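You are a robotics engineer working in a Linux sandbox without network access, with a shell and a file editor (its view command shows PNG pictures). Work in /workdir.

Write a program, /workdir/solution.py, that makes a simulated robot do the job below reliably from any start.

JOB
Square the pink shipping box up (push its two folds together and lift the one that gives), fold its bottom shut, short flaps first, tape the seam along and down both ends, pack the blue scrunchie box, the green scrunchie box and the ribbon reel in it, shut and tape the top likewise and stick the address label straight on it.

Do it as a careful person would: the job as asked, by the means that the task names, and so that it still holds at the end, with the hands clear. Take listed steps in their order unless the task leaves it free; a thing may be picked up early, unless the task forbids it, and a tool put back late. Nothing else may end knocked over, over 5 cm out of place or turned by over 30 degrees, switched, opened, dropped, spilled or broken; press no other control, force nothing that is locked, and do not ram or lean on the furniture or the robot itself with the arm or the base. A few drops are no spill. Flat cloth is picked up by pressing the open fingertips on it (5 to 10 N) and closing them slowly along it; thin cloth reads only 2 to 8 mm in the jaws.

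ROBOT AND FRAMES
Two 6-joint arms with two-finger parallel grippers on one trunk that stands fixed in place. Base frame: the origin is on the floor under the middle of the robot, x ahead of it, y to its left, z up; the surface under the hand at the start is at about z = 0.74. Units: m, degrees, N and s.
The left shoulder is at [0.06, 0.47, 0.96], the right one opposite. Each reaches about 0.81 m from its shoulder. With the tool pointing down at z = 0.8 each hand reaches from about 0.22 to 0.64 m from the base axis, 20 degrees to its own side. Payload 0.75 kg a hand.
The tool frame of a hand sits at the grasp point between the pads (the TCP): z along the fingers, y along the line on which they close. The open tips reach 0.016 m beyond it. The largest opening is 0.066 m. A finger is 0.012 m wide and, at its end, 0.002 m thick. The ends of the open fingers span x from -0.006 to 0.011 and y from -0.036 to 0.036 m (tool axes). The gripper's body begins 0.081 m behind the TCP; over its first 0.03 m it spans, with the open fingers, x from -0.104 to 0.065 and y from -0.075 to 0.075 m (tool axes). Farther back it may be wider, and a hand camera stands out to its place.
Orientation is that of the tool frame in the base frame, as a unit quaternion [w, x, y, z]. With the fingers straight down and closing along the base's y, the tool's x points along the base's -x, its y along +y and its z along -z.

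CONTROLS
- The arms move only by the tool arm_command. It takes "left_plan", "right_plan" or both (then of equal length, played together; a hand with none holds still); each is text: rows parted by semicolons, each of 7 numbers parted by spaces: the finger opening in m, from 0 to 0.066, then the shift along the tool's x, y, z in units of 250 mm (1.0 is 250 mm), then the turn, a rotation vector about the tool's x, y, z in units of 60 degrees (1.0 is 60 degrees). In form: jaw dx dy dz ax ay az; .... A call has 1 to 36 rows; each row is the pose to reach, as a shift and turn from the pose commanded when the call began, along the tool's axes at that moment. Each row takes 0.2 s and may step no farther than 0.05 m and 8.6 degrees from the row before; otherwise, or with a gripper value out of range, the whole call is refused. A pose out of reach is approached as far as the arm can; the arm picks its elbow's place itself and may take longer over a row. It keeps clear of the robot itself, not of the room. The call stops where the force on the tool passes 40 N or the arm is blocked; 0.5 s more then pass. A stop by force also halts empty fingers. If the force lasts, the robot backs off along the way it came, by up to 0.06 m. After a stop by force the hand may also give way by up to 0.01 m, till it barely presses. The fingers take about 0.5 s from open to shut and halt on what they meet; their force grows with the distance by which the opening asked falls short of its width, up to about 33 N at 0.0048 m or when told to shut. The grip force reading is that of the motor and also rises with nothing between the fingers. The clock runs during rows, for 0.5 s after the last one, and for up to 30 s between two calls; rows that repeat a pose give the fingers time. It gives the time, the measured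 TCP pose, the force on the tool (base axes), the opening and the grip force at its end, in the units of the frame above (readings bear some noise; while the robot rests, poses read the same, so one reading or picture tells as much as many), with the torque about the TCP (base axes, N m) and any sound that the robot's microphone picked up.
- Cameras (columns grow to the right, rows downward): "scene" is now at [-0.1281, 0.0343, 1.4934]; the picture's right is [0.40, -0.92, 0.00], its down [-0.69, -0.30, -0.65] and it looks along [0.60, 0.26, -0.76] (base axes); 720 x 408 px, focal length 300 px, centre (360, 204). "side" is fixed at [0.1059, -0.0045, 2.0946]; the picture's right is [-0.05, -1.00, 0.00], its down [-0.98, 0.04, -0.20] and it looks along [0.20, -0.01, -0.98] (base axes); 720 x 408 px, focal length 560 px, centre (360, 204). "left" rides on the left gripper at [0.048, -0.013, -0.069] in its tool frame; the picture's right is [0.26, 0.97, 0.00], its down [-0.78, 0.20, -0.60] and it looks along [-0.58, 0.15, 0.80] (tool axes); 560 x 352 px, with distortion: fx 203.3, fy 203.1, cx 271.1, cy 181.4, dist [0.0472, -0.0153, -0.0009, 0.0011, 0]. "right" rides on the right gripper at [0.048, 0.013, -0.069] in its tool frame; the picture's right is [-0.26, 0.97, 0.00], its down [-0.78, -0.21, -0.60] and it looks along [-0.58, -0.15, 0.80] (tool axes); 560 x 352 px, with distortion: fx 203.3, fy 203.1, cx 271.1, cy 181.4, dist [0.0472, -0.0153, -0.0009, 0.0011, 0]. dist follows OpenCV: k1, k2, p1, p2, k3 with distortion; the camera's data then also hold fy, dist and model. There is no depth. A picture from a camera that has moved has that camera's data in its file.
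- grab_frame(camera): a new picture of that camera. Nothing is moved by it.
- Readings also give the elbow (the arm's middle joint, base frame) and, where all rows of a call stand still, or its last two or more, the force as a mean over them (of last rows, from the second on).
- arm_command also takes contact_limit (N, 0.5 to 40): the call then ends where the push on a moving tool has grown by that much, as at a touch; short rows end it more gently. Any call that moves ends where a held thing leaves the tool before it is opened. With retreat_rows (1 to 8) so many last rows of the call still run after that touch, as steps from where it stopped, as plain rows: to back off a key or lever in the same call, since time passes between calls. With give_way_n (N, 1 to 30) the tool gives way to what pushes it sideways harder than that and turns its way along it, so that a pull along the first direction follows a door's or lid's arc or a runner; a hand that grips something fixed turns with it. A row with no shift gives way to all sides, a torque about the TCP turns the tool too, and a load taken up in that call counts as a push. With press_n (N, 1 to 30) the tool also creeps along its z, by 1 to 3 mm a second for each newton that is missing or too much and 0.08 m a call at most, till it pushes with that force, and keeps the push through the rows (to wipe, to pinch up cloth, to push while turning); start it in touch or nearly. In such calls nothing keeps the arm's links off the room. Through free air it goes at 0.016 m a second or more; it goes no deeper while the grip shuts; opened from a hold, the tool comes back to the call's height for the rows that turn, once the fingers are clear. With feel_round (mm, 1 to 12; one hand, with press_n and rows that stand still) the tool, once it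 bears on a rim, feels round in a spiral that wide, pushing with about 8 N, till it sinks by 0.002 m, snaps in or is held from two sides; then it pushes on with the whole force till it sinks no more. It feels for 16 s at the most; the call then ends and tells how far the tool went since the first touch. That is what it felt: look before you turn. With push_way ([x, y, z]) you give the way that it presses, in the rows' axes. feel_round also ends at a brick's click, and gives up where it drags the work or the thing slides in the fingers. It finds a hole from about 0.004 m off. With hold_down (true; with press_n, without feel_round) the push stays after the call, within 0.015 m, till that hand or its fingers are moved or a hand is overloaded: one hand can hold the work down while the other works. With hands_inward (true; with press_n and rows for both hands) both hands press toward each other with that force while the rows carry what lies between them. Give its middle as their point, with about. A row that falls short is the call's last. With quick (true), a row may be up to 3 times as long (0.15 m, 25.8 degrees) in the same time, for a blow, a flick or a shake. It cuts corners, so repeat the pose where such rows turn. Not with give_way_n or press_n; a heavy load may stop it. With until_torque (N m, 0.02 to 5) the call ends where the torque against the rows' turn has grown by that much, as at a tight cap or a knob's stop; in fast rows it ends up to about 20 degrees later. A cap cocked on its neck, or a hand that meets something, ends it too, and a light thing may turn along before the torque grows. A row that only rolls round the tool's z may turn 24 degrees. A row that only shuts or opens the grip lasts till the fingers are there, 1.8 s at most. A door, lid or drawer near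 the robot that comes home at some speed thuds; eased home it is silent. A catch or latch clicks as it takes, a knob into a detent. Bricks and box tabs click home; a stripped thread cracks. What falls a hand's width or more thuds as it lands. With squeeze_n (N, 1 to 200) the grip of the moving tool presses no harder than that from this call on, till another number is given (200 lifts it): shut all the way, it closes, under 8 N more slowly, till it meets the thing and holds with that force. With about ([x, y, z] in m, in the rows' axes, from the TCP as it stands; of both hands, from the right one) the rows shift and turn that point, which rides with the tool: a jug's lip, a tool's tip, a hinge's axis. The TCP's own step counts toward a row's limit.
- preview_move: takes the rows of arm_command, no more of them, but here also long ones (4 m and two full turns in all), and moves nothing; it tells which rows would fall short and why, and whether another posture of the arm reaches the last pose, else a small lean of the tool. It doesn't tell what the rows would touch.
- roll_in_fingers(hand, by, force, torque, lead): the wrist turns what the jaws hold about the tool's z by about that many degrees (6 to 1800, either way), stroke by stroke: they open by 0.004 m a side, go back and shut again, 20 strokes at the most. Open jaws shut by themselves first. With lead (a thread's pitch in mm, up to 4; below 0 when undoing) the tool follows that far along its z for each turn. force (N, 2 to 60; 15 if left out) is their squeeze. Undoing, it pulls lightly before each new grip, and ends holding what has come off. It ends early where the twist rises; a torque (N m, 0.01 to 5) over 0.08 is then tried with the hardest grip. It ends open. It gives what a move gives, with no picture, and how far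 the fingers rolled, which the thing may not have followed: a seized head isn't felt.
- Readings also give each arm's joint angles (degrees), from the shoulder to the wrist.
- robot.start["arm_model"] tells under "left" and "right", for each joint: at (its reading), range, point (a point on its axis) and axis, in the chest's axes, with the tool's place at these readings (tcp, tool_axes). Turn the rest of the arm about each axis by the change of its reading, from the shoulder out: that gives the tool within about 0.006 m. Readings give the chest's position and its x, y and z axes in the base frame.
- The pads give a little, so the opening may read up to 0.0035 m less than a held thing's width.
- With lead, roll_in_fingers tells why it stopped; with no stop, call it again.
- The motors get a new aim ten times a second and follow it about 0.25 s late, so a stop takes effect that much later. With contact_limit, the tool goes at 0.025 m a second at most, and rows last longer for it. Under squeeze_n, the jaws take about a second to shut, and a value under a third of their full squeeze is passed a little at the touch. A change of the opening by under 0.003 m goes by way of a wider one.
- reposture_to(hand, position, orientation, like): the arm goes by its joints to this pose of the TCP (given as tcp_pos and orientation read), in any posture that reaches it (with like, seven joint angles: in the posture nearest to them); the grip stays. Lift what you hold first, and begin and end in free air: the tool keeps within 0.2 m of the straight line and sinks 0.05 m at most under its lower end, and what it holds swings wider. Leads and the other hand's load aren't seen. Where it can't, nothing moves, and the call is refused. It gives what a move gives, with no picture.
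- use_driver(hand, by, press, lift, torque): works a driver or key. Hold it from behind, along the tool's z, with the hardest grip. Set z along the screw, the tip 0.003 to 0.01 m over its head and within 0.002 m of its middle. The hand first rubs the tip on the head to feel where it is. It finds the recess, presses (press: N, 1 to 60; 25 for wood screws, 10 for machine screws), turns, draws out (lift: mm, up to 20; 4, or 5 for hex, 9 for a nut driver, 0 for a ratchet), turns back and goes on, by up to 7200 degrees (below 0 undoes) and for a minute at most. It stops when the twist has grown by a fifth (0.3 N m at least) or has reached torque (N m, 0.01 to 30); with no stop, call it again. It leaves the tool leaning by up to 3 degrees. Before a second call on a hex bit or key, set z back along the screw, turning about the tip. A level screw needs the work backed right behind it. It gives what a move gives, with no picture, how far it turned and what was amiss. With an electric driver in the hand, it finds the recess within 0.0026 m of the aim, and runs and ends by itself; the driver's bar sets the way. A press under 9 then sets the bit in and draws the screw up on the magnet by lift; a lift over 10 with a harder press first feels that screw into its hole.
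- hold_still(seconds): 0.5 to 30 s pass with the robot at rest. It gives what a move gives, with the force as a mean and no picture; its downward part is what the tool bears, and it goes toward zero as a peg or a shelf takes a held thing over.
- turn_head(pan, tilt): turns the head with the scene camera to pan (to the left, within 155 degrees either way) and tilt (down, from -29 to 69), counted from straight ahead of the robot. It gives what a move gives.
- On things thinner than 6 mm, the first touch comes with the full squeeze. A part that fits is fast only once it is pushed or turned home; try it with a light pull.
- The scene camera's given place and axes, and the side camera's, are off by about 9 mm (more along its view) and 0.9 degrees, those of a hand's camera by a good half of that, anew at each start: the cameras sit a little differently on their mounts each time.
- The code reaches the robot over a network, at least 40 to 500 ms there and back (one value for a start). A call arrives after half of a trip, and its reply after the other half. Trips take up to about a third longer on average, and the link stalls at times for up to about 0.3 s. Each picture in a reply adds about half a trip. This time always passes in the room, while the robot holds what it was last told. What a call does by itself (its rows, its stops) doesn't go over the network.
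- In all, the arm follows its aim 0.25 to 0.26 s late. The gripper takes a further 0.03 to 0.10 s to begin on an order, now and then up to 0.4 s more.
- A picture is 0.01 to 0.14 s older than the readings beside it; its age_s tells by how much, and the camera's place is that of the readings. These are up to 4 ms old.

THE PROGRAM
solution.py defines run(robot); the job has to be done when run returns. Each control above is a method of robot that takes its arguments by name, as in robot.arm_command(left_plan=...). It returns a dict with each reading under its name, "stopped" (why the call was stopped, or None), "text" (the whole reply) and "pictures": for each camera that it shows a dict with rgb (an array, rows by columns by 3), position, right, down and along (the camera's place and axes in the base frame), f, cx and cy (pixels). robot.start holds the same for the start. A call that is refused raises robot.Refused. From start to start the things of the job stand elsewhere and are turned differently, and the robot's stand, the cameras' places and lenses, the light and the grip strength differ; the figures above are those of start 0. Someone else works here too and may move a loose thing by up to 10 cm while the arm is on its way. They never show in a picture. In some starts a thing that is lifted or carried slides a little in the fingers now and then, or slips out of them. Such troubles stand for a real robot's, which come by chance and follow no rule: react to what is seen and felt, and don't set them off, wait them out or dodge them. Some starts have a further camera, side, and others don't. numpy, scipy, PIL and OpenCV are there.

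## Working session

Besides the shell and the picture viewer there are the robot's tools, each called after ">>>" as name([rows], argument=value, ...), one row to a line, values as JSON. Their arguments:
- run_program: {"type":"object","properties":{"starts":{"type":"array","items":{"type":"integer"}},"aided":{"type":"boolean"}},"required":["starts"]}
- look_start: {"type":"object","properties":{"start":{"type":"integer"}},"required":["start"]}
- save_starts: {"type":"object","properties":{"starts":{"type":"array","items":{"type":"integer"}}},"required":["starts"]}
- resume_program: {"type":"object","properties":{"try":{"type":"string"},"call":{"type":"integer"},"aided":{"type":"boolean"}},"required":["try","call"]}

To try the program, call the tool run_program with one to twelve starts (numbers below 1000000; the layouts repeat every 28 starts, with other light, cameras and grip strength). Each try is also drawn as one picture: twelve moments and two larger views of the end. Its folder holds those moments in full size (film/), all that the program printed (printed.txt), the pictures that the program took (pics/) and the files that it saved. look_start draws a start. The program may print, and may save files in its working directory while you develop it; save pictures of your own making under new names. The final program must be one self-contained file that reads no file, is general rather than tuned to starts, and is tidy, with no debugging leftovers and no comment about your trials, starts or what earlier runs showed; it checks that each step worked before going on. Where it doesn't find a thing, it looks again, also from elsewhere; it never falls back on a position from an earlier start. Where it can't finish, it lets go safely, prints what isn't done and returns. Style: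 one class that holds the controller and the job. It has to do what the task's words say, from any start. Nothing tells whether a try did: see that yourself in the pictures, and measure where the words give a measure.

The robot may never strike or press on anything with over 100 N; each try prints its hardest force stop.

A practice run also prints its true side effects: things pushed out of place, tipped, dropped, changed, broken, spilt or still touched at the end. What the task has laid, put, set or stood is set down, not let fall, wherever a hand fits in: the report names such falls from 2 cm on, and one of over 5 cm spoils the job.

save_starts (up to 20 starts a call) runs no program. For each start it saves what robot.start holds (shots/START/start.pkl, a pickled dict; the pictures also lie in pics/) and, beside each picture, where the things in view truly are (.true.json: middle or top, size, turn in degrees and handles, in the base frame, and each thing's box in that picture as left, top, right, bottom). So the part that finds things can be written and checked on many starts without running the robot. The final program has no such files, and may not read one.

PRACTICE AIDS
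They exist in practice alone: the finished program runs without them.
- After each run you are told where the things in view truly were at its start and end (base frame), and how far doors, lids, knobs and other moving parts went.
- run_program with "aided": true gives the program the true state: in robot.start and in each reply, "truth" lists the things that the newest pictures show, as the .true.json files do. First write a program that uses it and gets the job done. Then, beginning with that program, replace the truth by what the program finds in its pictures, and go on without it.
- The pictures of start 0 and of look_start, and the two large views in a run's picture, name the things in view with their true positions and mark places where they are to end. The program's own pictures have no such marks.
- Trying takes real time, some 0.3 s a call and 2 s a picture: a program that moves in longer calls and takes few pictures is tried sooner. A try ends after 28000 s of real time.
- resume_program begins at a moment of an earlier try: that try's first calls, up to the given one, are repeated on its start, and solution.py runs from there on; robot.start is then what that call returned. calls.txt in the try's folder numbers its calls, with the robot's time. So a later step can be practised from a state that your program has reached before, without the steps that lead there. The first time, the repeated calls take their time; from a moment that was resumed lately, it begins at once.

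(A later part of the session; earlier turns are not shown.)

```bash
cd /workdir/dev; cat p0_head.py p1_see.py
```

```text
"""Squares, tapes, packs and labels the pink shipping box."""
import re
from functools import lru_cache, partial
from itertools import product

import cv2
import numpy as np
from scipy.ndimage import map_coordinates
from scipy.spatial.transform import Rotation

HANDS = ("left", "right")
TABLE = 0.74
UP = np.array([0.0, 0.0, 1.0])
FREE = np.zeros(3)  # no push
OPEN = 0.066
TIP = np.array([0.0035, 0.0, 0.016])  # the fingers' end in the tool frame

# Arms: six joints (waist, shoulder, elbow, forearm roll, wrist pitch, wrist roll), in degrees.
SHOULDER = {"left": np.array([0.06, 0.47, 0.96]), "right": np.array([0.06, -0.47, 0.96])}
MIRROR = {"left": -1, "right": 1}
JOINT_LOW = np.array([-175.0, -104, 2, -175, -105, -175])
JOINT_HIGH = np.array([175.0, 70, 178, 175, 126, 175])
FLANGE = np.array([[0.0, 0, 1], [0, 1, 0], [-1, 0, 0]])
SAG = np.array([0, 0.2, 0.08, 0.55, 0.5, 0])  # degrees per N m
GIVE = np.array([0.33, 0.16, 0.08, 0.6, 0.52, 1.0])  # degrees per N m of a push with the tool
DRAG = np.array([0.2, 0.62, 0.55, 0.28, 0.34, 0.27])  # degrees by which a moving joint trails
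DRAG_PER_LOAD = np.array([0, 0.08, 0, 0, 0, 0])


class Failed(Exception):
    """A step did not work."""


class Unreachable(Failed):
    """A pose lies beyond an arm's reach."""


class Spoilt(Failed):
    """A step went wrong in a way that trying again cannot mend."""


def vec(*parts):
    return np.array(parts, float)


def unit(v):
    v = np.asarray(v, float)
    return v / np.linalg.norm(v, axis=-1, keepdims=True)


def sin(deg):
    return np.sin(np.radians(deg))


def cos(deg):
    return np.cos(np.radians(deg))


def wrap(deg, period=360):
    return (deg + period / 2) % period - period / 2


def heading(deg):
    return vec(cos(deg), sin(deg), 0)


def bearing(v):
    return float(np.degrees(np.arctan2(v[1], v[0])))


def rx(deg):
    return np.array([[1, 0, 0], [0, cos(deg), -sin(deg)], [0, sin(deg), cos(deg)]])


def ry(deg):
    return np.array([[cos(deg), 0, sin(deg)], [0, 1, 0], [-sin(deg), 0, cos(deg)]])


def rz(deg):
    return np.array([[cos(deg), -sin(deg), 0], [sin(deg), cos(deg), 0], [0, 0, 1]])


def turned(rotvec):
    """Rotation matrix of a rotation vector in degrees."""
    return cv2.Rodrigues(np.radians(np.asarray(rotvec, float)))[0]


def turn_of(matrix):
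    """Rotation vector, in degrees, of a rotation matrix."""
    return Rotation.from_matrix(matrix).as_rotvec(degrees=True)


def tool(z, x=None, y=None):
    """Tool axes with the fingers along z and the x or the y axis as near as may be to the one given."""
    z = unit(z)
    if x is None:
        x = np.cross(y, z)
    x = unit(x - z * (z @ x))
    return np.column_stack([x, np.cross(z, x), z])


def blend(a, b, t):
    """The pose a fraction t of the way from pose a to pose b."""
    return a[0] + t * (b[0] - a[0]), a[1] @ turned(t * turn_of(a[1].T @ b[1]))


def links(hand, q):
    """Tool position and axes, elbow, wrist and joint axes of an arm."""
    side = MIRROR[hand]
    waist = rz(side * q[0])
    elbow = SHOULDER[hand] + waist @ ry(q[1]) @ vec(0.06, 0, 0.3)
    forearm = waist @ ry(q[1] + q[2] - 90)
    wrist = elbow + 0.3 * forearm[:, 0]
    pitched = forearm @ rx(side * q[3]) @ ry(q[4])
    axes = [side * UP, waist[:, 1], waist[:, 1], side * forearm[:, 0], pitched[:, 1], side * pitched[:, 0]]
    return wrist + 0.2 * pitched[:, 0], pitched @ rx(side * q[5]) @ FLANGE, elbow, wrist, np.array(axes)


def forward(hand, q):
    return links(hand, q)[:2]


def inverse(hand, p, R, like=None):
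    """Joint angles for a tool pose (the solution nearest to like), or None beyond the arm's reach."""
    side, upper, fore = MIRROR[hand], np.hypot(0.06, 0.3), 0.3
    w = p - 0.2 * R[:, 2] - SHOULDER[hand]
    d = np.linalg.norm(w)
    if not 0.05 < d < upper + fore - 2e-4:
        return None
    rise = np.degrees(np.arcsin(w[2] / d))
    q2 = 78.69 - rise - np.degrees(np.arccos((upper**2 + d * d - fore**2) / (2 * upper * d)))
    pitch = np.degrees(np.arccos((fore**2 + d * d - upper**2) / (2 * fore * d))) - rise
    m = (rz(bearing(w)) @ ry(pitch)).T @ R @ FLANGE.T
    q4, q6 = side * bearing((-m[2, 0], m[1, 0])), side * bearing((m[0, 2], m[0, 1]))
    q = vec(side * bearing(w), q2, pitch - q2 + 90, q4, np.degrees(np.arccos(np.clip(m[0, 0], -1, 1))), q6)
    if like is None:
        return q
    flipped = vec(*q[:3], wrap(q4 + 180), -q[4], wrap(q6 + 180))
    return min(q, flipped, key=lambda option: np.linalg.norm(option - like))


def within_limits(q, margin=0):
    return bool(np.all((q >= JOINT_LOW + margin) & (q <= JOINT_HIGH - margin)))


@lru_cache(maxsize=None)
def hand_points(hand, jaw):
    """Points on the hand's surface, in the tool frame."""
    def grid(x, y, z, *counts):
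        return [*product(*(np.linspace(*span, count) for span, count in zip((x, y, z), counts)))]

    sections = ((0.016, -0.002, 0.009, 0.002), (0.0, -0.007, 0.013, 0.008), (-0.02, -0.016, 0.019, 0.017),
                (-0.045, -0.033, 0.027, 0.026), (-0.07, -0.025, 0.025, 0.026))
    fingers = [(x, side * (jaw / 2 + y), z) for side in (-1, 1) for z, x0, x1, thick in sections for x in (x0, x1) for y in (0, thick)]
    camera = 0.013 * MIRROR[hand]
    return np.array(fingers + grid((-0.025, 0.022), (-0.075, 0.075), (-0.104, -0.081), 2, 7, 2)
                    + grid((-0.04, 0.025), (-0.028, 0.028), (-0.23, -0.104), 2, 2, 5)
                    + grid((-0.112, -0.05), (-0.022, 0.022), (-0.14, -0.095), 3, 2, 2)
                    + grid((0.035, 0.065), (camera - 0.012, camera + 0.012), (-0.09, -0.069), 2, 2, 2))


def gap_to(wall, points):
    """Distances of points from an upright block given as x, y, yaw, length, width and top; below 0 inside it."""
    x, y, yaw, length, width, top = wall
    beyond = np.abs((points - vec(x, y, 0)) @ rz(yaw)) - vec(length / 2, width / 2, top)
    return np.linalg.norm(np.maximum(beyond, 0), axis=-1) + np.minimum(beyond.max(-1), 0)


def joint_loads(hand, q, carried=None):
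    """Torque of gravity on each joint; carried begins with a held thing's mass and its middle in the tool frame."""
    p, R, elbow, wrist, axes = links(hand, q)
    shoulder = SHOULDER[hand]
    masses = [(0.79, shoulder + 0.65 * (elbow - shoulder), 1), (0.73, elbow + 0.63 * (wrist - elbow), 2),
              (0.8, wrist + R @ vec(-0.005, 0, 0.08), 5)]
    if carried:
        masses.append((carried[0], p + R @ carried[1], 5))
    pivots = np.array([shoulder, shoulder, elbow, wrist, wrist, wrist])
    loads = np.zeros(6)
    for mass, middle, last in masses:
        arm = middle - pivots
        loads[:last + 1] += (9.81 * mass * (arm[:, 0] * axes[:, 1] - arm[:, 1] * axes[:, 0]))[:last + 1]
    return loads


def joint_efforts(hand, q, force, point):
    """Torque that each joint needs to push with this force at a point given in the tool frame."""
    p, R, elbow, wrist, axes = links(hand, q)
    pivots = np.array([SHOULDER[hand], SHOULDER[hand], elbow, wrist, wrist, wrist])
    return (np.cross(p + R @ point - pivots, force) * axes).sum(1)
# ---------------------------------------------------------------------- shapes

LONG, SHORT, CARD, FLAP = 0.21, 0.15, 0.0035, 0.075
CORNERS = np.array([[i, j, k] for i in (0, 1) for j in (0, 1) for k in (0, 1)], float)


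def block(origin, *edges):
    return origin + CORNERS @ np.array(edges)


def brick(x, y, yaw, length, width, height, foot=TABLE):
    u, v = length * heading(yaw), width * heading(yaw + 90)
    return block(vec(x, y, foot) - u / 2 - v / 2, u, v, height * UP)


def drum(x, y, radius, height, foot=TABLE):
    ring = np.array([vec(x, y, foot) + radius * heading(angle) for angle in range(0, 360, 15)])
    return np.vstack([ring, ring + height * UP])


def carton(front, e, inward, skew, bottom=(0, 0, 0, 0), top=(0, 0, 0, 0)):
    """The plates of the box. front is the middle of the front wall's inner face, e runs along that wall,
    skew is the angle between the walls; the flaps' angles go front, right, back, left."""
    axis = -np.cross(e, inward)
    side = SHORT * (cos(skew) * e + sin(skew) * inward)
    corners = [front - LONG / 2 * e, front + LONG / 2 * e, front + LONG / 2 * e + side, front - LONG / 2 * e + side]
    plates = []
    for k, start in enumerate(corners):
        run = corners[(k + 1) % 4] - start
        along = unit(run)
        out = np.cross(axis, along)
        half = 0.0445 if k % 2 else 0.048
        plates.append(block(start - half * axis, run, 2 * half * axis, CARD * out))
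        for way, angle in ((-axis, bottom[k]), (axis, top[k])):
            plates.append(block(start + half * way + 0.003 * along, run - 0.006 * along,
                                FLAP * (cos(angle) * way - sin(angle) * out), CARD * (sin(angle) * way + cos(angle) * out)))
    return plates


def flat_top(x, y, yaw):
    """The upper layer of the flat box whose middle lies here: the lower one is too dark to count."""
    e, n = heading(yaw), heading(yaw + 90)
    left, crease, right = (vec(x, y, z) + s * e for s, z in ((-0.18, 0.7458), (-0.03, 0.7522), (0.18, 0.7522)))
    return [block(a + inset * e - half * n, b - a - 2 * inset * e, 2 * half * n, -0.002 * UP)
            for a, b, wall, flaps in ((left, crease, 0.0445, 0.1208), (crease, right, 0.048, 0.123))
            for inset, half in ((0, wall), (0.0035, flaps))]


def lying_carton(place):
    """The opened box on its front wall, whose middle, yaw and skew are given."""
    return carton(vec(*place[:2], TABLE + CARD), heading(place[2]), UP, place[3])


def standing_carton(place, upright, flaps):
    """The box with this middle, yaw and skew, upright on its shut bottom or upside down on its open top;
    flaps are the angles of the upper ones: near, right, far and left."""
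    e, n = heading(place[2]), heading(place[2] + 90)
    inward = -n if upright else n
    front = vec(*place[:2], 0.7905 if upright else 0.863) - SHORT / 2 * (cos(place[3]) * e + sin(place[3]) * inward)
    if upright:
        return carton(front, e, inward, place[3], (90,) * 4, flaps[[2, 1, 0, 3]])
    return carton(front, e, inward, place[3], flaps)


def footprint(name, place):
    """Upright blocks (see gap_to) that enclose a thing."""
    parts = {"flat box": [(0, 0, 0.36, 0.246, 0.753)], "reel": [(0, 0, 0.052, 0.052, 0.767)],
             "label": [(0.052, 0, 0.118, 0.12, 0.816), (0, 0, 0.06, 0.076, 0.817)],
             "gun": [(0.035, 0.008, 0.104, 0.104, 0.798), (-0.089, -0.017, 0.13, 0.026, 0.783), (0.12, -0.03, 0.07, 0.06, 0.798)]}
    return [(*(place[:2] + (rz(place[2]) @ vec(u, v, 0))[:2]), place[2], length, width, top)
            for u, v, length, width, top in parts.get(name, [(0, 0, 0.105, 0.052, 0.774)])]


def fingertips(p, R):
    """The ends of the open fingers of a tool in this pose."""
    return [p + np.array([(x, side * (0.0325 + y), 0.016 - d) for d in (0, 0.028)
                          for x in (-0.0013 - 0.2 * d, 0.0085 + 0.24 * d) for y in (0, 0.0017 + 0.34 * d)]) @ R.T
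            for side in (-1, 1)]


def scrunchie_box(place):
    return [brick(*place[:3], 0.105, 0.052, 0.034)]


def ribbon(place):
    return [drum(*place[:2], 0.0245, 0.025, TABLE + 0.002)]


def label(place):
    return [brick(*place[:3], 0.06, 0.076, 0.0003, 0.8157)]


def bent_label(middle, yaw, near, far):
    """A label that is creased a third of its length from the near edge; both parts rise by the angles given."""
    ahead, aside = heading(yaw), 0.076 * heading(yaw + 90)
    return [block(middle - 0.01 * ahead - aside / 2, aside, length * (cos(angle) * way + sin(angle) * UP), 0.0003 * UP)
            for length, way, angle in ((0.02, -ahead, near), (0.04, ahead, far))]


def gun_handle(place):
    x, y, _ = vec(*place[:2], 0) - 0.089 * heading(place[2]) - 0.017 * heading(place[2] + 90)
    return [brick(x, y, place[2], 0.128, 0.021, 0.023, 0.7575)]


def gun_roll(place):
    x, y, _ = vec(*place[:2], 0) + 0.035 * heading(place[2]) + 0.008 * heading(place[2] + 90)
    return [drum(x, y, 0.0535, 0.048, 0.745)]


# ---------------------------------------------------------------------- pictures


def ramp(x, low, high):
    return np.clip((x - low) / (high - low), 0, 1)


def pink(r, b, light):
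    return ramp(r, 0.17, 0.3) * ramp(r, 0.95, 0.8) * ramp(b, -0.17, -0.07) * ramp(b, 0.45, 0.33) * ramp(light, 0.1, 0.2)


def blue(r, b, light):
    return ramp(r, -0.3, -0.55) * ramp(b, -0.05, 0.08) * ramp(light, 0.08, 0.16)


def green(r, b, light):
    return ramp(r + b, -0.25, -0.42) * ramp(r, -0.04, -0.12) * ramp(b, -0.08, -0.17) * ramp(light, 0.12, 0.22)


def purple(r, b, light):
    return ramp(b, 0.2, 0.4) * ramp(r, 0.05, 0.2) * ramp(b - r, -0.05, 0.08) * ramp(light, 0.1, 0.18)


def red(r, b, light):
    return ramp(r, 0.7, 0.95) * ramp(b, -0.45, -0.3) * ramp(b, 0.45, 0.3) * ramp(light, 0.06, 0.12)


def amber(r, b, light):
    return ramp(r, 0.15, 0.3) * ramp(b, -0.35, -0.6) * ramp(light, 0.08, 0.16)


def white(r, b, light):
    return ramp(light, 0.55, 0.8) * ramp(np.hypot(r, b), 0.25, 0.15)


def dark(r, b, light):
    return ramp(light, 0.5, 0.35) * ramp(r, 0.25, 0.1)


class View:
    """A picture with its camera; colours are counted against that of the table."""

    def __init__(self, name, picture, joints=None):
        self.name, self.joints = name, joints
        self.rgb = cv2.GaussianBlur(picture["rgb"].astype(np.float32), (0, 0), 0.6)
        self.given = vec(*picture["position"]), np.column_stack([picture[k] for k in ("right", "down", "along")])
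        self.position, self.axes = self.given
        self.focal = vec(picture["f"], picture.get("fy", picture["f"]))
        self.centre = vec(picture["cx"], picture["cy"]) - 0.5
        self.dist = picture.get("dist", np.zeros(5))
        self.grey = np.full(3, 160.0)

    def correct(self, error):
        """Sets the camera's true place: error holds a hand's joint offsets, then the mount's shift (mm) and turn."""
        position, axes = self.given
        if self.joints is None:
            self.position, self.axes = position + axes @ error[:3] / 1000, axes @ turned(error[3:])
            return
        p, R = forward(self.name, self.joints)
        true_p, true_R = forward(self.name, self.joints + error[:6])
        self.position = true_p + true_R @ (R.T @ (position - p) + error[6:9] / 1000)
        self.axes = true_R @ turned(error[9:]) @ R.T @ axes

    def bend(self, x, y):
        k1, k2, p1, p2, k3 = self.dist
        r2 = np.minimum(x * x + y * y, 3.5)
        return 1 + r2 * (k1 + r2 * (k2 + r2 * k3)), 2 * p1 * x * y + p2 * (r2 + 2 * x * x), p1 * (r2 + 2 * y * y) + 2 * p2 * x * y

    def project(self, points):
        x, y, z = np.moveaxis((points - self.position) @ self.axes, -1, 0)
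        x, y = x / np.maximum(z, 1e-4), y / np.maximum(z, 1e-4)
        scale, dx, dy = self.bend(x, y)
        return self.centre + self.focal * np.stack([x * scale + dx, y * scale + dy], -1)

    def rays(self, pixels):
        x0, y0 = x, y = np.moveaxis((pixels - self.centre) / self.focal, -1, 0)
        for _ in range(6):
            scale, dx, dy = self.bend(x, y)
            x, y = (x0 - dx) / scale, (y0 - dy) / scale
        return unit(np.stack([x, y, np.ones_like(x)], -1) @ self.axes.T)

    def shows(self, pixels, margin=1):
        return np.all((pixels >= margin) & (pixels <= vec(*self.rgb.shape[1::-1]) - 1 - margin), axis=-1)

    def colours(self, pixels):
        """Colours at these pixels; black beyond the picture."""
        at = np.moveaxis(pixels, -1, 0)[::-1]
        found = np.stack([map_coordinates(self.rgb[..., k], at, order=1, mode="nearest") for k in range(3)], -1)
        return found * self.shows(pixels)[..., None] / self.grey

    def share(self, hue, points):
        """How much each of these points of the room looks like the hue, 0 to 1."""
        return like(hue, self.colours(self.project(points)))

    def search(self, layers, region, yaws):
        """The place and yaw within region (x from, x to, y from, y to) where a pattern fits best, and how well.
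        Each layer is a hue, a height, and a function that weighs the places along and across the pattern."""
        step, half = 0.004, 55
        xs, ys = (np.arange(low - half * step, high + half * step, step) for low, high in (region[:2], region[2:]))
        grid = np.stack(np.meshgrid(xs, ys, 0, indexing="ij"), -1)[:, :, 0]
        shares = [self.share(hue, grid + level * UP).astype(np.float32) for hue, level, _ in layers]
        around = step * np.stack(np.meshgrid(*[np.arange(-half, half + 1)] * 2, 0, indexing="ij"), -1)[:, :, 0]
        best = (-1.0, None)
        for yaw in yaws:
            score = 0
            for share, (_, _, pattern) in zip(shares, layers):
                weights = pattern(around @ heading(yaw), around @ heading(yaw + 90))
                score = score + cv2.filter2D(share, -1, weights.astype(np.float32))[half:-half, half:-half]
            i, j = np.unravel_index(np.argmax(score), score.shape)
            if score[i, j] > best[0]:
                best = float(score[i, j]), vec(xs[i + half], ys[j + half], yaw)
        return best[1], best[0] / len(layers)

    def table_edges(self):
        """The x of the table's near edge, or of where the robot hides it, and the y of its left edge."""
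        xs, ys = np.arange(0.16, 0.47, 0.004), np.arange(0.08, 0.42, 0.004)
        colours = self.colours(self.project(np.stack(np.meshgrid(xs, ys, TABLE, indexing="ij"), -1)[:, :, 0]))
        bare = like(lambda r, b, light: (np.hypot(r, b) < 0.13) & (light > 0.42), colours)
        left = ys[np.flatnonzero(bare.mean(0) > 0.15).max(initial=0)]
        return xs[np.argmax(bare[:, ys <= left].mean(1) > 0.2)], left

    def table_grey(self):
        """The colour of the bare table in this picture."""
        spots = np.stack(np.meshgrid(np.arange(0.26, 0.6, 0.008), np.arange(-0.5, 0.3, 0.008), TABLE), -1).reshape(-1, 3)
        found = self.colours(self.project(spots)) * self.grey + 4
        found = found[found.min(1) > 0.6 * np.percentile(found.min(1), 95)]
        tints = np.log(found[:, [0, 2]] / found[:, 1:2])
        middle = np.zeros(2)
        for radius in (0.22, 0.15, 0.1, 0.06):
            near = np.linalg.norm(tints - middle, axis=1) < radius
            middle = np.median(tints[near], axis=0) if near.any() else middle
        return found[near] - 4

    def outline(self, solids, others=(), spacing=3.0, clear=3.5):
        """Points on the outline of convex solids against the background, each as two corners' numbers and the
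        fraction between them, with its pixel and the outward direction there; others may stand in the way."""
        cones, samples, first = [], [], 0
        for number, solid in enumerate([*solids, *others]):
            rays = solid - self.position
            frame = tool(unit(rays).sum(0), x=self.axes[:, 0] + 0.37 * self.axes[:, 1])
            local = rays @ frame
            hull = cv2.convexHull((1e3 * local[:, :2] / np.maximum(local[:, 2:], 1e-4)).astype(np.float32), returnPoints=False)[:, 0]
            a, b = hull, np.roll(hull, -1)
            walls = unit(np.cross(rays[a], rays[b]))
            cones.append(walls * np.sign(walls @ frame[:, 2])[:, None])
            if number < len(solids):
                counts = np.rint(np.linalg.norm(unit(rays[a]) - unit(rays[b]), axis=1) * self.focal[0] / spacing + 0.3)
                samples += [(first + i, first + j, (k + 0.5) / count, *wall)
                            for i, j, count, wall in zip(a, b, counts.astype(int), cones[-1]) for k in range(count)]
                first += len(solid)
        samples = np.array(samples).reshape(-1, 6)
        points = on_edges(solids, samples)
        pixels = self.project(points)
        corners = np.vstack(solids)
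        run = self.project(points + 1e-4 * unit(corners[samples[:, 1].astype(int)] - corners[samples[:, 0].astype(int)])) - pixels
        outward = unit(run[:, ::-1] * (1, -1) + 1e-12)
        outward *= np.sign(((self.project(points - 1e-4 * samples[:, 3:]) - pixels) * outward).sum(1))[:, None]

        def covered(step, which):
            rays = self.rays(pixels + step * outward)
            return np.any([np.all(rays @ walls.T > 0, axis=1) for walls in which], axis=0)

        free = self.shows(pixels, 5) & (unit(points - self.position) @ self.axes[:, 2] > 0.5)
        free &= ~covered(0.15, cones) & ~covered(clear, cones) & covered(-2.5, cones[:len(solids)])
        return samples[free, :3], pixels[free], outward[free]

    def edges(self, hue, solids, reach, others=()):
        """Looks across the solids' outline, up to reach pixels away, for where the hue ends.
        Gives the outline's points for which it is found, the pixels there, the directions, and how many lay open to view."""
        samples, pixels, outward = self.outline(solids, others)
        steps = np.arange(-reach - 4, reach + 4.1, 0.5)
        lines = pixels[:, None] + steps[:, None] * outward[:, None]
        colours = self.colours(lines)
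        shares = like(hue, colours)
        count = len(steps) - 16
        inner = sum(shares[:, k:k + count] for k in range(2, 7)) / 5
        outer = sum(shares[:, k:k + count] for k in range(10, 15)) / 5
        score = inner - outer + 0.2 * (shares[:, 7:7 + count] - shares[:, 9:9 + count])
        best = np.argmax(score - 0.15 * np.abs(steps[8:-8]) / reach, axis=1)
        rows = np.arange(len(best))
        window = colours[rows[:, None], best[:, None] + np.arange(17)]
        inside, outside = window[:, :4].mean(1), window[:, -4:].mean(1)
        good = (inner - outer)[rows, best] > 0.6
        good &= self.shows(lines[rows, best + 16]) & ((hue is white) | (outside.mean(1) > 0.4))
        across = inside - outside if hue in (white, dark) else np.cross(np.cross(outside, inside), outside)
        mix = ((window - outside[:, None]) * across[:, None]).sum(2) / (((inside - outside) * across).sum(1)[:, None] + 1e-9)
        shift = 0.5 * (np.clip(mix[:, 3:14], -0.2, 1.2).sum(1) - 5.5)
        found = pixels + (steps[best + 8] + shift)[:, None] * outward
        middle = len(steps) // 2
        hidden = colours[:, middle - 8:middle + 9].mean(2).min(1) < 0.3
        tried = len(good) if hue in (white, dark) else max((good | ~hidden).sum(), 0.25 * len(good))
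        return samples[good], found[good], outward[good], tried


def like(hue, colours):
    c = colours + 0.025
    return hue(np.log(c[..., 0] / c[..., 1]), np.log(c[..., 2] / c[..., 1]), colours.mean(-1))


def patch(length, width, ahead=0.0, aside=0.0, inner=1.0, outer=-1.0):
    """A pattern for View.search: a rectangle, and a border of 0.02 m round it."""
    def weights(u, v):
        beyond = np.maximum(np.abs(u - ahead) - length / 2, np.abs(v - aside) - width / 2)
        inside, border = beyond < 0, (beyond > 0.003) & (beyond < 0.023)
        return inner * inside / inside.sum() + outer * border / border.sum()
    return weights


ITEMS = ("blue box", "green box", "reel")
PACKING = (30, 0.023)  # a hand's lean on an item, and how far off the middle it holds it
HOLDS = (PACKING, (15, 0.012), (0, 0), (44, 0.023), (30, 0.04))
FLAT_PLACE = np.array([0.395, -0.18, -79.0])  # the best place to open the box
STANDING_PLACE = np.array([0.38, -0.13, -75.0])
SQUARE_PLACE = np.array([0.355, -0.105, -58.0])
TAPING_PLACE = np.array([0.355, -0.168, -66.0])
PACKING_PLACE = np.array([0.335, -0.075, -90.0])
END = LONG / 2 + CARD  # from the box's middle to the outside of an end wall
GUN_GRIP = np.array([-0.045, -0.017, 0.766])  # the TCP's place on a gun that lies at the origin
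ROLLER = np.array([0.138, -0.058, 0.769])
PINCH = (0.014, 0.0127)  # how far before and beside its middle the fingertips hold the label
# For each thing: how to search for it (layers, region, yaws, least score) and the parts to fit.
THINGS = {
    "flat box": ([(pink, 0.75, patch(0.36, 0.246))], (0.22, 0.62, -0.5, 0.12), range(-140, -39, 5), 0.45,
                 [(pink, lambda place: flat_top(*place[:3]))]),
    "blue box": ([(blue, 0.764, patch(0.11, 0.06))], (0.18, 0.68, -0.4, 0.38), range(0, 180, 10), 0.3, [(blue, scrunchie_box)]),
    "green box": ([(green, 0.764, patch(0.11, 0.06))], (0.18, 0.68, -0.4, 0.38), range(0, 180, 10), 0.3, [(green, scrunchie_box)]),
    "reel": ([(purple, 0.76, patch(0.05, 0.05))], (0.18, 0.68, -0.4, 0.38), [0], 0.25, [(purple, ribbon)]),
    "gun": ([(red, 0.775, patch(0.13, 0.026, -0.089, -0.017)), (red, 0.795, patch(0.055, 0.055, 0.035, 0.008)),
             (amber, 0.793, patch(0.06, 0.06, 0.035, 0.008, -0.5, 1))], (0.28, 0.62, -0.72, -0.28), range(-30, 55, 4), 0.3,
            [(red, gun_handle), (amber, gun_roll)]),
    "label": ([(white, 0.816, patch(0.06, 0.076)), (dark, 0.816, patch(0.06, 0.076, 0, 0, 0, 1)),
               (dark, 0.815, patch(0.05, 0.1, 0.07, 0, 1, 0))], (0.3, 0.7, -0.1, 0.33), range(-50, 55, 5), 0.45, [(white, label)]),
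}


def on_edges(solids, samples):
    corners = np.vstack(solids)
    a, b = corners[samples[:, 0].astype(int)], corners[samples[:, 1].astype(int)]
    return a + samples[:, 2:3] * (b - a)


def fit(terms, guess, spread, reaches=(12, 6, 3, 2), cameras=None, others=()):
    """Moves some numbers, each within about its spread, till outlines lie on the edges in pictures.
    Each term is a view, a hue and a function that makes solids of the numbers; cameras, if given, sets the views'
    cameras from them. Gives the numbers, their uncertainty, and for each term the share of its outline that agrees."""
    guess, spread = np.asarray(guess, float), np.asarray(spread, float)
    x = np.zeros(len(guess))

    def solids(x):
        if cameras:
            cameras(guess + x * spread)
        made = {shape: shape(guess + x * spread) for shape in {term[2] for term in terms}}
        return [made[term[2]] for term in terms]

    def misses(x):
        return [((term[0].project(on_edges(shape, samples)) - found) * outward).sum(1)
                for term, shape, (samples, found, outward, _) in zip(terms, solids(x), seen)]

    for reach in reaches:
        seen = [view.edges(hue, shape, reach, others) for (view, hue, _), shape in zip(terms, solids(x))]
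        for step in range(4):
            miss = np.concatenate(misses(x))
            if step % 2 == 0:
                slope = np.column_stack([(np.concatenate(misses(x + 1e-3 * d)) - miss) / 1e-3 for d in np.eye(len(x))])
            weight = 0.25 / (max(0.6, reach / (2 + step))**2 + miss**2)
            normal = slope.T @ (slope * weight[:, None]) + np.eye(len(x))
            x = x - np.linalg.solve(normal, slope.T @ (weight * miss) + x)
    agree = np.array([(np.abs(miss) < 1.3).sum() / max(edges[3], 8) for miss, edges in zip(misses(x), seen)])
    return guess + x * spread, spread * np.sqrt(np.diag(np.linalg.inv(normal))), agree
```

```bash
cd /workdir/dev; cat p2_ctl.py p3_look.py
```

```text
class Packer:
    def __init__(self, robot):
        self.robot = robot
        self.last = robot.start
        self.offset = {h: np.zeros(6) for h in HANDS}  # true joint angles less the readings
        self.trim = {h: np.zeros((2, 6)) for h in HANDS}  # learnt lag of each joint, going down and up
        self.way = {h: np.zeros(6) for h in HANDS}  # which way each joint last went, -1 to 1
        self.carried = {h: None for h in HANDS}
        self.jaw = {h: OPEN for h in HANDS}
        self.force = {h: FREE for h in HANDS}  # the push that the tool is to exert
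        self.contact = {h: TIP for h in HANDS}  # where it does so, in the tool frame
        self.joints = {h: self.read_joints(h) for h in HANDS}  # true angles aimed at
        self.sent = {h: self.read_pose(h) for h in HANDS}  # the pose that the robot was told
        self.unsure = set(HANDS)  # hands whose told pose is not exactly known
        self.heard = []
        self.error = {"left": np.zeros(12), "right": np.zeros(12), "scene": np.zeros(6)}  # see View.correct
        self.grey = {}
        self.things = {}  # name: x, y and yaw
        self.walls = {"table": [(0.5, 0, 0, 2, 2, TABLE)], "platform": [(-0.11, 0, 0, 0.6, 2, 0.838)]}  # see gap_to
        self.edges = None  # the table's near x and left y
        self.leaflet = 0.53  # nothing tall stands nearer than this
        self.box = None  # the opened box's middle (x, y), its yaw and the angle between its walls
        self.upright = False
        self.flaps = np.zeros(4)  # see standing_carton
        self.gun_axes = self.gun_home = None  # the held gun's axes in the tool frame, and where it first lay

    # ------------------------------------------------------------------ arm control

    def read_joints(self, hand):
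        """The joint angles as read; the tool's pose gives them with less noise."""
        q = np.delete(np.array(self.last[hand + "_joint angles"], float), 2)
        steady = inverse(hand, *self.read_pose(hand), q)
        return steady if steady is not None and np.abs(steady - q).max() < 0.6 else q

    def read_pose(self, hand):
        w, x, y, z = self.last[hand + "_orientation"]
        return vec(*self.last[hand + "_tcp_pos"]), Rotation.from_quat([x, y, z, w]).as_matrix()

    def here(self, hand):
        """Where the tool truly is."""
        q = self.read_joints(hand)
        p, R = forward(hand, q + self.offset[hand])
        return p + self.read_pose(hand)[0] - forward(hand, q)[0], R

    def aim(self, hand):
        return forward(hand, self.joints[hand])

    def short(self, hand):
        """How far the tool lies off its aim: what it touches pushes it this way."""
        return self.here(hand)[0] - self.aim(hand)[0]

    def tip(self, hand):
        p, R = self.here(hand)
        return p + R @ TIP

    def span(self):
        return np.linalg.norm(self.tip("left") - self.tip("right"))

    def width(self, hand):
        return self.last[hand + "_gripper_width"]

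    def command_for(self, hand, q, way, force):
        """The pose to ask for so that the soft joints come to the true angles q, and push with that force."""
        loads = joint_loads(hand, q, self.carried[hand])
        down, up = self.trim[hand]
        lag = SAG * loads - way * (DRAG + DRAG_PER_LOAD * np.abs(loads)) + (up + down + way * (up - down)) / 2
        asked = q - self.offset[hand] - lag + GIVE * joint_efforts(hand, q, force, self.contact[hand])
        asked[2] = max(asked[2], 14.0)
        return forward(hand, asked)

    def reach(self, hand, p, R, like=None):
        q = inverse(hand, p, R, like)
        if q is None or not within_limits(q - self.offset[hand]):
            raise Unreachable(f"the {hand} hand cannot reach {np.round(p, 3)}")
        return q

    def play(self, tracks, **options):
        """Runs tracks (hand: list of true joint angles, opening and push) together. False if the robot stopped."""
        count = max(len(track) for track in tracks.values())
        state = {h: (self.sent[h], self.joints[h], self.way[h]) for h in tracks}
        rows = []
        for k in range(count):
            goal, parts = {}, 1
            for hand, track in tracks.items():
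                q, jaw, force = track[min(k, len(track) - 1)]
                pose, before, way = state[hand][:3]
                way = np.clip(way + 6 * (q - before) / DRAG, -1, 1)
                goal[hand] = (self.command_for(hand, q, way, force), q, way, jaw, force)
                parts = max(parts, np.linalg.norm(goal[hand][0][0] - pose[0]) / 0.048,
                            np.linalg.norm(turn_of(pose[1].T @ goal[hand][0][1])) / 8.4)
            parts = int(np.ceil(parts))
            for i in range(1, parts + 1):
                rows.append({h: (blend(state[h][0], goal[h][0], i / parts), *goal[h][1:]) for h in tracks})
            state = goal
        calls = int(np.ceil(len(rows) / 36))
        for k in range(calls):
            if not self.send(rows[k * len(rows) // calls:(k + 1) * len(rows) // calls], options):
                return False
        return True

    def send(self, rows, options):
        plans = {}
        for hand in rows[0]:
            p0, R0 = self.sent[hand]
            numbers = [(jaw, *(R0.T @ (p - p0) / 0.25), *(turn_of(R0.T @ R) / 60))
                       for (p, R), _, _, jaw, _ in (row[hand] for row in rows)]
            plans[hand + "_plan"] = "; ".join(" ".join(f"{x:.5f}" for x in row) for row in numbers)
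        self.last = self.robot.arm_command(**plans, **options)
        for hand in rows[0]:
            self.sent[hand], self.joints[hand], self.way[hand], self.jaw[hand], self.force[hand] = rows[-1][hand]
        self.heard += re.findall(r"\w+", " ".join(re.findall(r"heard:(.*)", self.last["text"])))
        astray = [h for h in rows[0] if np.linalg.norm(self.short(h)) > 0.008 and f"{h} hand out of reach" in self.last["text"]]
        for hand in rows[0] if self.last["stopped"] else astray:
            self.joints[hand] = self.read_joints(hand) + self.offset[hand]
            self.way[hand], self.force[hand] = np.zeros(6), FREE
            self.sent[hand] = self.read_pose(hand)
            self.unsure.add(hand)
        return not self.last["stopped"] and not astray

    def lines(self, ways, speed, turn):
        """Tracks for straight lines through (position, axes, opening, push); None or left out means unchanged."""
        now = {h: (*self.aim(h), self.jaw[h], self.force[h]) for h in ways}
        q = {h: self.joints[h] for h in ways}
        tracks = {h: [] for h in ways}
        for k in range(max(len(way) for way in ways.values())):
            goal, steps = {}, 1
            for hand, way in ways.items():
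                given = (*(way[k] if k < len(way) else ()), None, None, None, None)
                goal[hand] = tuple(old if new is None else new for old, new in zip(now[hand], given))
                steps = max(steps, np.linalg.norm(goal[hand][0] - now[hand][0]) / (0.2 * speed),
                            np.linalg.norm(goal[hand][3] - now[hand][3]) / 4,
                            np.linalg.norm(turn_of(now[hand][1].T @ goal[hand][1])) / (0.2 * turn))
            steps = int(np.ceil(steps - 1e-6))
            for hand in ways:
                for i in range(1, steps + 1):
                    q[hand] = self.reach(hand, *blend(now[hand], goal[hand], i / steps), q[hand])
                    tracks[hand].append((q[hand], goal[hand][2], now[hand][3] + i / steps * (goal[hand][3] - now[hand][3])))
            now = goal
        return tracks

    def go(self, left=None, right=None, speed=0.15, turn=36, **options):
        ways = {h: w if isinstance(w, list) else [w] for h, w in zip(HANDS, (left, right)) if w}
        return self.play(self.lines(ways, speed, turn), **options)

    def both(self, pairs, **options):
        return self.go(left=[pair[0] for pair in pairs], right=[pair[1] for pair in pairs], **options)

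    def move(self, hand, p=None, R=None, jaw=None, **options):
        return self.go(**{hand: (p, R, jaw)}, **options)

    def shift(self, hand, by, **options):
        return self.go(**{hand: (self.aim(hand)[0] + by, None, None, FREE)}, **options)

    def grip(self, hand, jaw, **options):
        return self.play({hand: [(self.joints[hand], jaw, self.force[hand])] * 2}, **options)

    def clasp(self, hand, thinnest, thickest):
        """Shuts the fingers; true if they hold something of the right width."""
        self.grip(hand, 0)
        if not thinnest < self.width(hand) < thickest:
            self.grip(hand, 0)
        return thinnest < self.width(hand) < thickest

    def carry(self, hand, name, thinnest, way, **options):
        if not self.go(**{hand: way}, **options) or self.width(hand) < thinnest:
            raise Failed(f"the {name} did not stay in the {hand} hand, or it met something")

    def learn(self, *hands):
        """After a move through free air: takes what each joint still lags into its trim."""
        for hand in hands:
            error = np.clip(self.read_joints(hand) + self.offset[hand] - self.joints[hand], -0.6, 0.6)
            self.trim[hand][0] += 0.6 * error * (self.way[hand] < -0.9)
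            self.trim[hand][1] += 0.6 * error * (self.way[hand] > 0.9)

    def wait(self, seconds):
        self.last = self.robot.hold_still(seconds=seconds)

    def jump(self, hand, q):
        """Lets the robot go to these joint angles by itself, which also makes the told pose known."""
        way = np.clip(6 * (q - self.joints[hand]) / DRAG, -1, 1)
        pose = self.command_for(hand, q, way, FREE)
        x, y, z, w = Rotation.from_matrix(pose[1]).as_quat()
        try:
            self.last = self.robot.reposture_to(hand=hand, position=pose[0].tolist(),
                                                orientation=[float(v) for v in (w, x, y, z)],
                                                like=np.insert(q - self.offset[hand], 2, 0).tolist())
        except self.robot.Refused:
            return False
        self.sent[hand], self.joints[hand], self.way[hand], self.force[hand] = pose, q, way, FREE
        self.unsure.discard(hand)
        return True

    # ------------------------------------------------------------------ ways through the room

    def room(self, hand, p, R, jaw=None, ignore=()):
        """How far the hand in this pose keeps from everything."""
        points = p + hand_points(hand, self.jaw[hand] if jaw is None else jaw) @ R.T
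        if self.carried[hand]:
            points = np.vstack([points, p + self.carried[hand][2] @ R.T])
        x, y, z = points.T
        gaps = [gap_to(wall, points) for name, walls in self.walls.items() if name not in ignore for wall in walls]
        return float(np.min([*gaps, np.max([0.8 * (self.leaflet - x) + 0.5 * (z - TABLE), y - 0.06, z - 1.01], axis=0)]))

    def fits(self, hand, poses, raised=False, jaw=None, ignore=(), stretch=0.58):
        """The least room along these poses; below 0 also where the arm cannot follow them with ease."""
        try:
            q, least = self.posture(hand, *poses[0][:2], raised), 1.0
            for p, R, *_ in poses:
                before, q = q, self.reach(hand, p, R, q)
                far = np.linalg.norm(p - 0.2 * R[:, 2] - SHOULDER[hand])
                if far > stretch or np.abs(q - before).max() > 100 or not within_limits(q, 7) or abs(q[4]) < 6:
                    return -1.0
                least = min(least, self.room(hand, p, R, jaw, ignore))
            return least
        except Unreachable:
            return -1.0

    def posture(self, hand, p, R, raised=False):
        """Joint angles for a pose, with the wrist bent down or raised."""
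        return self.reach(hand, p, R, vec(0, 0, 0, 0, -1e6 if raised else 1e6, 0))

    def sweep(self, hand, *postures):
        """The track through these joint angles with all joints turning evenly."""
        track, start = [], self.joints[hand]
        for q in postures:
            steps = int(np.ceil((np.abs(q - start) / (4.5, 4.5, 4.5, 7, 7, 8)).max() - 0.01))
            track += [(start + (q - start) * (i + 1) / steps, self.jaw[hand], FREE) for i in range(steps)]
            start = q
        return track or [(start, self.jaw[hand], FREE)]

    def route(self, hand, goal):
        """A track to the joint angles goal that keeps clear of everything, rising on the way as far as needed."""
        ends = [(*forward(hand, q), q) for q in (self.joints[hand], goal)]
        rooms = [self.room(hand, p, R) for p, R, _ in ends]
        options = []
        for rise, inward, roll_first in product(np.arange(0, 0.29, 0.04), (0, 0.5), (0, 0.5, -0.5)):
            level = min(p[2] for p, _, _ in ends) + rise
            over = [inverse(hand, p + max(level - p[2], 0) * (UP + inward * unit((SHOULDER[hand] - p) * (1, 1, 0))), R, q)
                    for p, R, q in ends]
            if any(q is None or not within_limits(q - self.offset[hand]) for q in over):
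                continue
            middle = over[0] + (over[1] - over[0]) * (0.5 + roll_first * vec(0, 0, 0, 1, -1, 0))
            track = self.sweep(hand, over[0], middle, over[1], goal)
            spare = 1.0
            for q, *_ in track:
                p, R = forward(hand, q)
                needed = min(0.025, *(room + 0.3 * np.linalg.norm(p - end[0]) for room, end in zip(rooms, ends)))
                spare = min(spare, self.room(hand, p, R) - needed)
            if spare > -0.003:
                return track
            options.append((spare, len(options), track))
        return max(options)[2] if options else self.sweep(hand, goal)

    def travel(self, **goals):
        """Takes hands through free air to these joint angles."""
        for attempt in range(3):
            for hand in self.unsure & set(goals):
                self.jump(hand, self.read_joints(hand) + self.offset[hand] - vec(0, 1, 0, 0, 0, 0))
            self.play({hand: self.route(hand, q) for hand, q in goals.items()})
            off = {hand: np.abs(self.read_joints(hand) + self.offset[hand] - q) for hand, q in goals.items()}
            for hand in goals:
                if np.linalg.norm(self.short(hand)) < 0.01 and hand not in self.unsure and off[hand].max() > 25:
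                    self.jump(hand, goals[hand])
            if all(np.linalg.norm(self.here(hand)[0] - forward(hand, q)[0]) < 0.012 for hand, q in goals.items()):
                return self.learn(*goals)
            self.unsure.update(goals)
        raise Failed("an arm does not get where it is sent")

    def bring(self, left=None, right=None, raised=False):
        """Takes hands through free air to these poses."""
        self.travel(**{hand: self.posture(hand, *pose[:2], raised) for hand, pose in zip(HANDS, (left, right)) if pose})

    def park(self, *hands):
        """Takes hands out of the scene camera's view of the table."""
        self.travel(**{h: self.posture(h, vec(0.27, -0.39 * MIRROR[h] - 0.02, 1.08), tool(-UP, x=vec(-1, 0, 0))) for h in hands})

    def withdraw(self, *hands):
        """Lets go, backs hands away from whatever they touch, and parks them."""
        for hand in hands:
            if 0.0008 < self.width(hand) and self.jaw[hand] == 0:
                self.grip(hand, min(self.width(hand) + 0.016, OPEN))
            self.carried[hand] = None
            p, R = self.aim(hand)
            for away in (0.04 * UP - 0.05 * R[:, 2], -0.05 * R[:, 2]):
                if self.room(hand, p, R) < 0.03 and inverse(hand, p + away, R) is not None:
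                    self.shift(hand, away, speed=0.08)
                    break
        self.park(*hands)
    # ------------------------------------------------------------------ looking

    def look(self, camera):
        picture = self.robot.grab_frame(camera=camera)["pictures"][camera]
        view = View(camera, picture, None if camera == "scene" else self.read_joints(camera))
        view.correct(self.error[camera])
        if camera not in self.grey:
            self.grey[camera] = np.median(view.table_grey(), axis=0)
        view.grey = self.grey[camera]
        return view

    def put_on_map(self, name, place):
        self.things[name], self.walls[name] = place, footprint(name, place)
        for x, y, yaw, length, width, _ in self.walls[name] if name in (*ITEMS, "flat box") else ():
            corners = brick(x, y, yaw, length, width, 0)
            self.leaflet = max(self.leaflet, corners[corners[:, 1] < -0.02, 0].max(initial=0) + 0.005)

    def find(self, name, view):
        """Searches a view for a thing, and notes its place."""
        layers, region, yaws, least, parts = THINGS[name]
        guess, score = view.search(layers, region, yaws)
        if score >= least:
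            reaches = (4, 3, 2) if view.name == "scene" else (12, 6, 3, 2)
            self.put_on_map(name, fit([(view, *part) for part in parts], guess, (0.008, 0.008, 6), reaches)[0])
        return score >= least

    def confirm(self, name, view):
        """Measures a thing from near by, where it was last seen or wherever the view shows it."""
        for attempt in range(2):
            place, doubt, agree = fit([(view, *part) for part in THINGS[name][4]], self.things[name], (0.01, 0.01, 6), (16, 8, 4, 2))
            if agree.mean() > 0.18 and doubt[:2].max() < 0.002 and (name == "reel" or doubt[2] < 2):
                self.put_on_map(name, place)
                return True
            if attempt or not self.find(name, view):
                return False

    def survey(self, *names, hands=HANDS):
        """Finds things with the scene camera; for what that misses, the hands' cameras look from above."""
        view = self.look("scene")
        missing = [name for name in names if not self.find(name, view)]
        if missing:
            self.park(*hands)
            view = self.look("scene")
            missing = [name for name in missing if not self.find(name, view)]
        for hand, x, y in (("left", 0.28, 0.2), ("left", 0.42, 0.1), ("right", 0.28, -0.15), ("right", 0.42, -0.4)):
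            if missing and hand in hands:
                self.bring(**{hand: (vec(x, y, 1.04), tool(-UP, x=vec(-1, 0, 0)))})
                near = self.look(hand)
                missing = [name for name in missing if not self.find(name, near)]
                self.park(hand)
        if missing:
            raise Failed("cannot find the " + " and the ".join(missing))
        return view

    def viewpoints(self, hand, target, count):
        """Postures, as unlike each other as may be, from which the hand's camera sees the flat box."""
        options = []
        for tilt, way, far, roll in product((8, 25, 42, 55), range(0, 360, 30), (0.24, 0.32, 0.4), range(0, 360, 30)):
            along = sin(tilt) * heading(way) - cos(tilt) * UP
            R = tool(along, x=heading(roll)) @ ry(10)
            p = target - far * along - R @ vec(0.048, 0, -0.069)
            q = inverse(hand, p, R)
            if (q is not None and 0.86 < p[2] < 1.12 and abs(q[3]) < 95 and 20 < q[4] < 112 and abs(q[5]) < 150
                    and 28 < q[2] < 130 and p[0] > 0.24 and MIRROR[hand] * p[1] < 0.12 and self.room(hand, p, R) > 0.06):
                options.append(q)
        options = np.array(options)
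        chosen = [options[np.argmin(options[:, 5])]]
        while len(chosen) < count:
            apart = np.linalg.norm((options[:, None] - chosen) * (2, 2, 1.5, 1, 1.3, 0.7), axis=2).min(1)
            chosen.append(options[np.argmax(apart)])
        return sorted(chosen, key=lambda q: q[5])

    def calibrate(self, attempt):
        """Works out how far the joints and cameras are off, from pictures of the flat box and the fingertips."""
        self.jaw.update(dict.fromkeys(HANDS, OPEN))
        self.take_stock()
        views = [self.look("scene")]
        before = self.things["flat box"]
        for hand in HANDS:
            for q in self.viewpoints(hand, vec(*before[:2], TABLE), 7):
                self.travel(**{hand: q})
                views.append(self.look(hand))
            self.park(hand)
            own = [view for view in views if view.name == hand]
            self.grey[hand] = np.median(np.vstack([view.table_grey() for view in own]), axis=0)
            for view in own:
                view.grey = self.grey[hand]
        self.survey("flat box")
        if np.abs((self.things["flat box"] - before) / (0.003, 0.003, 0.8)).max() > 1:
            raise Failed("the flat box was moved while the cameras measured it")
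        part = {"left": slice(3, 15), "right": slice(15, 27), "scene": slice(27, 33)}

        def cameras(x):
            for view in views:
                view.correct(x[part[view.name]])

        def tips(view):
            return lambda x: fingertips(*forward(view.name, view.joints + x[part[view.name]][:6]))

        terms = [(view, *THINGS["flat box"][4][0]) for view in views] + [(view, dark, tips(view)) for view in views[1:]]
        arm = (1.2, 0.7, 0.7, 3, 1.3, 1.3, 4, 4, 9, 0.5, 0.5, 0.5)
        x, _, agree = fit(terms, (*before, *np.zeros(30)), (0.012, 0.012, 1.5, *arm, *arm, 6, 6, 10, 0.6, 0.6, 0.6),
                          (36, 28, 20, 12, 6, 3, 2), cameras)
        if min(np.median(agree[1:8]), np.median(agree[8:15])) < 0.35:
            raise Failed("the cameras' pictures of the flat box do not agree")
        self.error = {camera: x[numbers] for camera, numbers in part.items()}
        for hand in HANDS:
            self.joints[hand] = self.joints[hand] + self.error[hand][:6] - self.offset[hand]
            self.offset[hand] = self.error[hand][:6]
        self.take_stock()

    def take_stock(self):
        """Maps the table and all that lies on it."""
        view = self.survey(*THINGS)
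        self.edges = view.table_edges()
        self.walls["dresser"] = [(0.76, self.edges[1] + 0.43, 0, 0.8, 0.8, 0.865), (0.84, self.edges[1] + 0.46, 0, 0.8, 0.8, 1.33)]

    def see_box(self, shape, guess, spread, cameras=("scene",)):
        """Fits the opened box, given by its place and further numbers; searches round the guess if it is not there."""
        views = [self.look(camera) for camera in cameras]
        best = None
        for shift in sorted(product((0, -1, 1), repeat=3), key=lambda s: np.abs(s).sum()):
            start = vec(*guess)
            start[:3] += np.multiply(shift, (0.06, 0.06, 22))
            x, _, agree = fit([(view, pink, shape) for view in views], start, spread, (12, 8, 5, 3, 2))
            if best is None or agree.mean() > best[1]:
                best = x, agree.mean()
            if best[1] > 0.6:
                break
        if best[1] < 0.3:
            raise Failed("the box does not look as it should")
        return best[0]

    def set_box(self, place):
        self.box = vec(*place)
        tall = self.rim() + FLAP * cos(min(self.flaps)) + 0.003
        self.walls["box"] = [(*place[:3], LONG + 2 * CARD + SHORT * abs(cos(place[3])), SHORT * sin(place[3]) + 2 * CARD, tall)]

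    def see_standing(self, *cameras, doubt=1.0):
        """Measures the standing box; gives how far it lies from where it was thought to be."""
        was = self.box
        self.set_box(self.see_box(lambda place: standing_carton(place, self.upright, self.flaps), was,
                                  doubt * vec(0.01, 0.01, 3, 2), cameras or ("scene",)))
        return np.linalg.norm((self.box - was)[:3] * (1, 1, 0.002))

    def rim(self):
        """The height of the standing box's long upper creases."""
        return 0.838 if self.upright else 0.912

    def frame(self):
        """The standing box's middle at the height of its rim, and its long and short axes."""
        return vec(*self.box[:2], self.rim()), heading(self.box[2]), heading(self.box[2] + 90)
```

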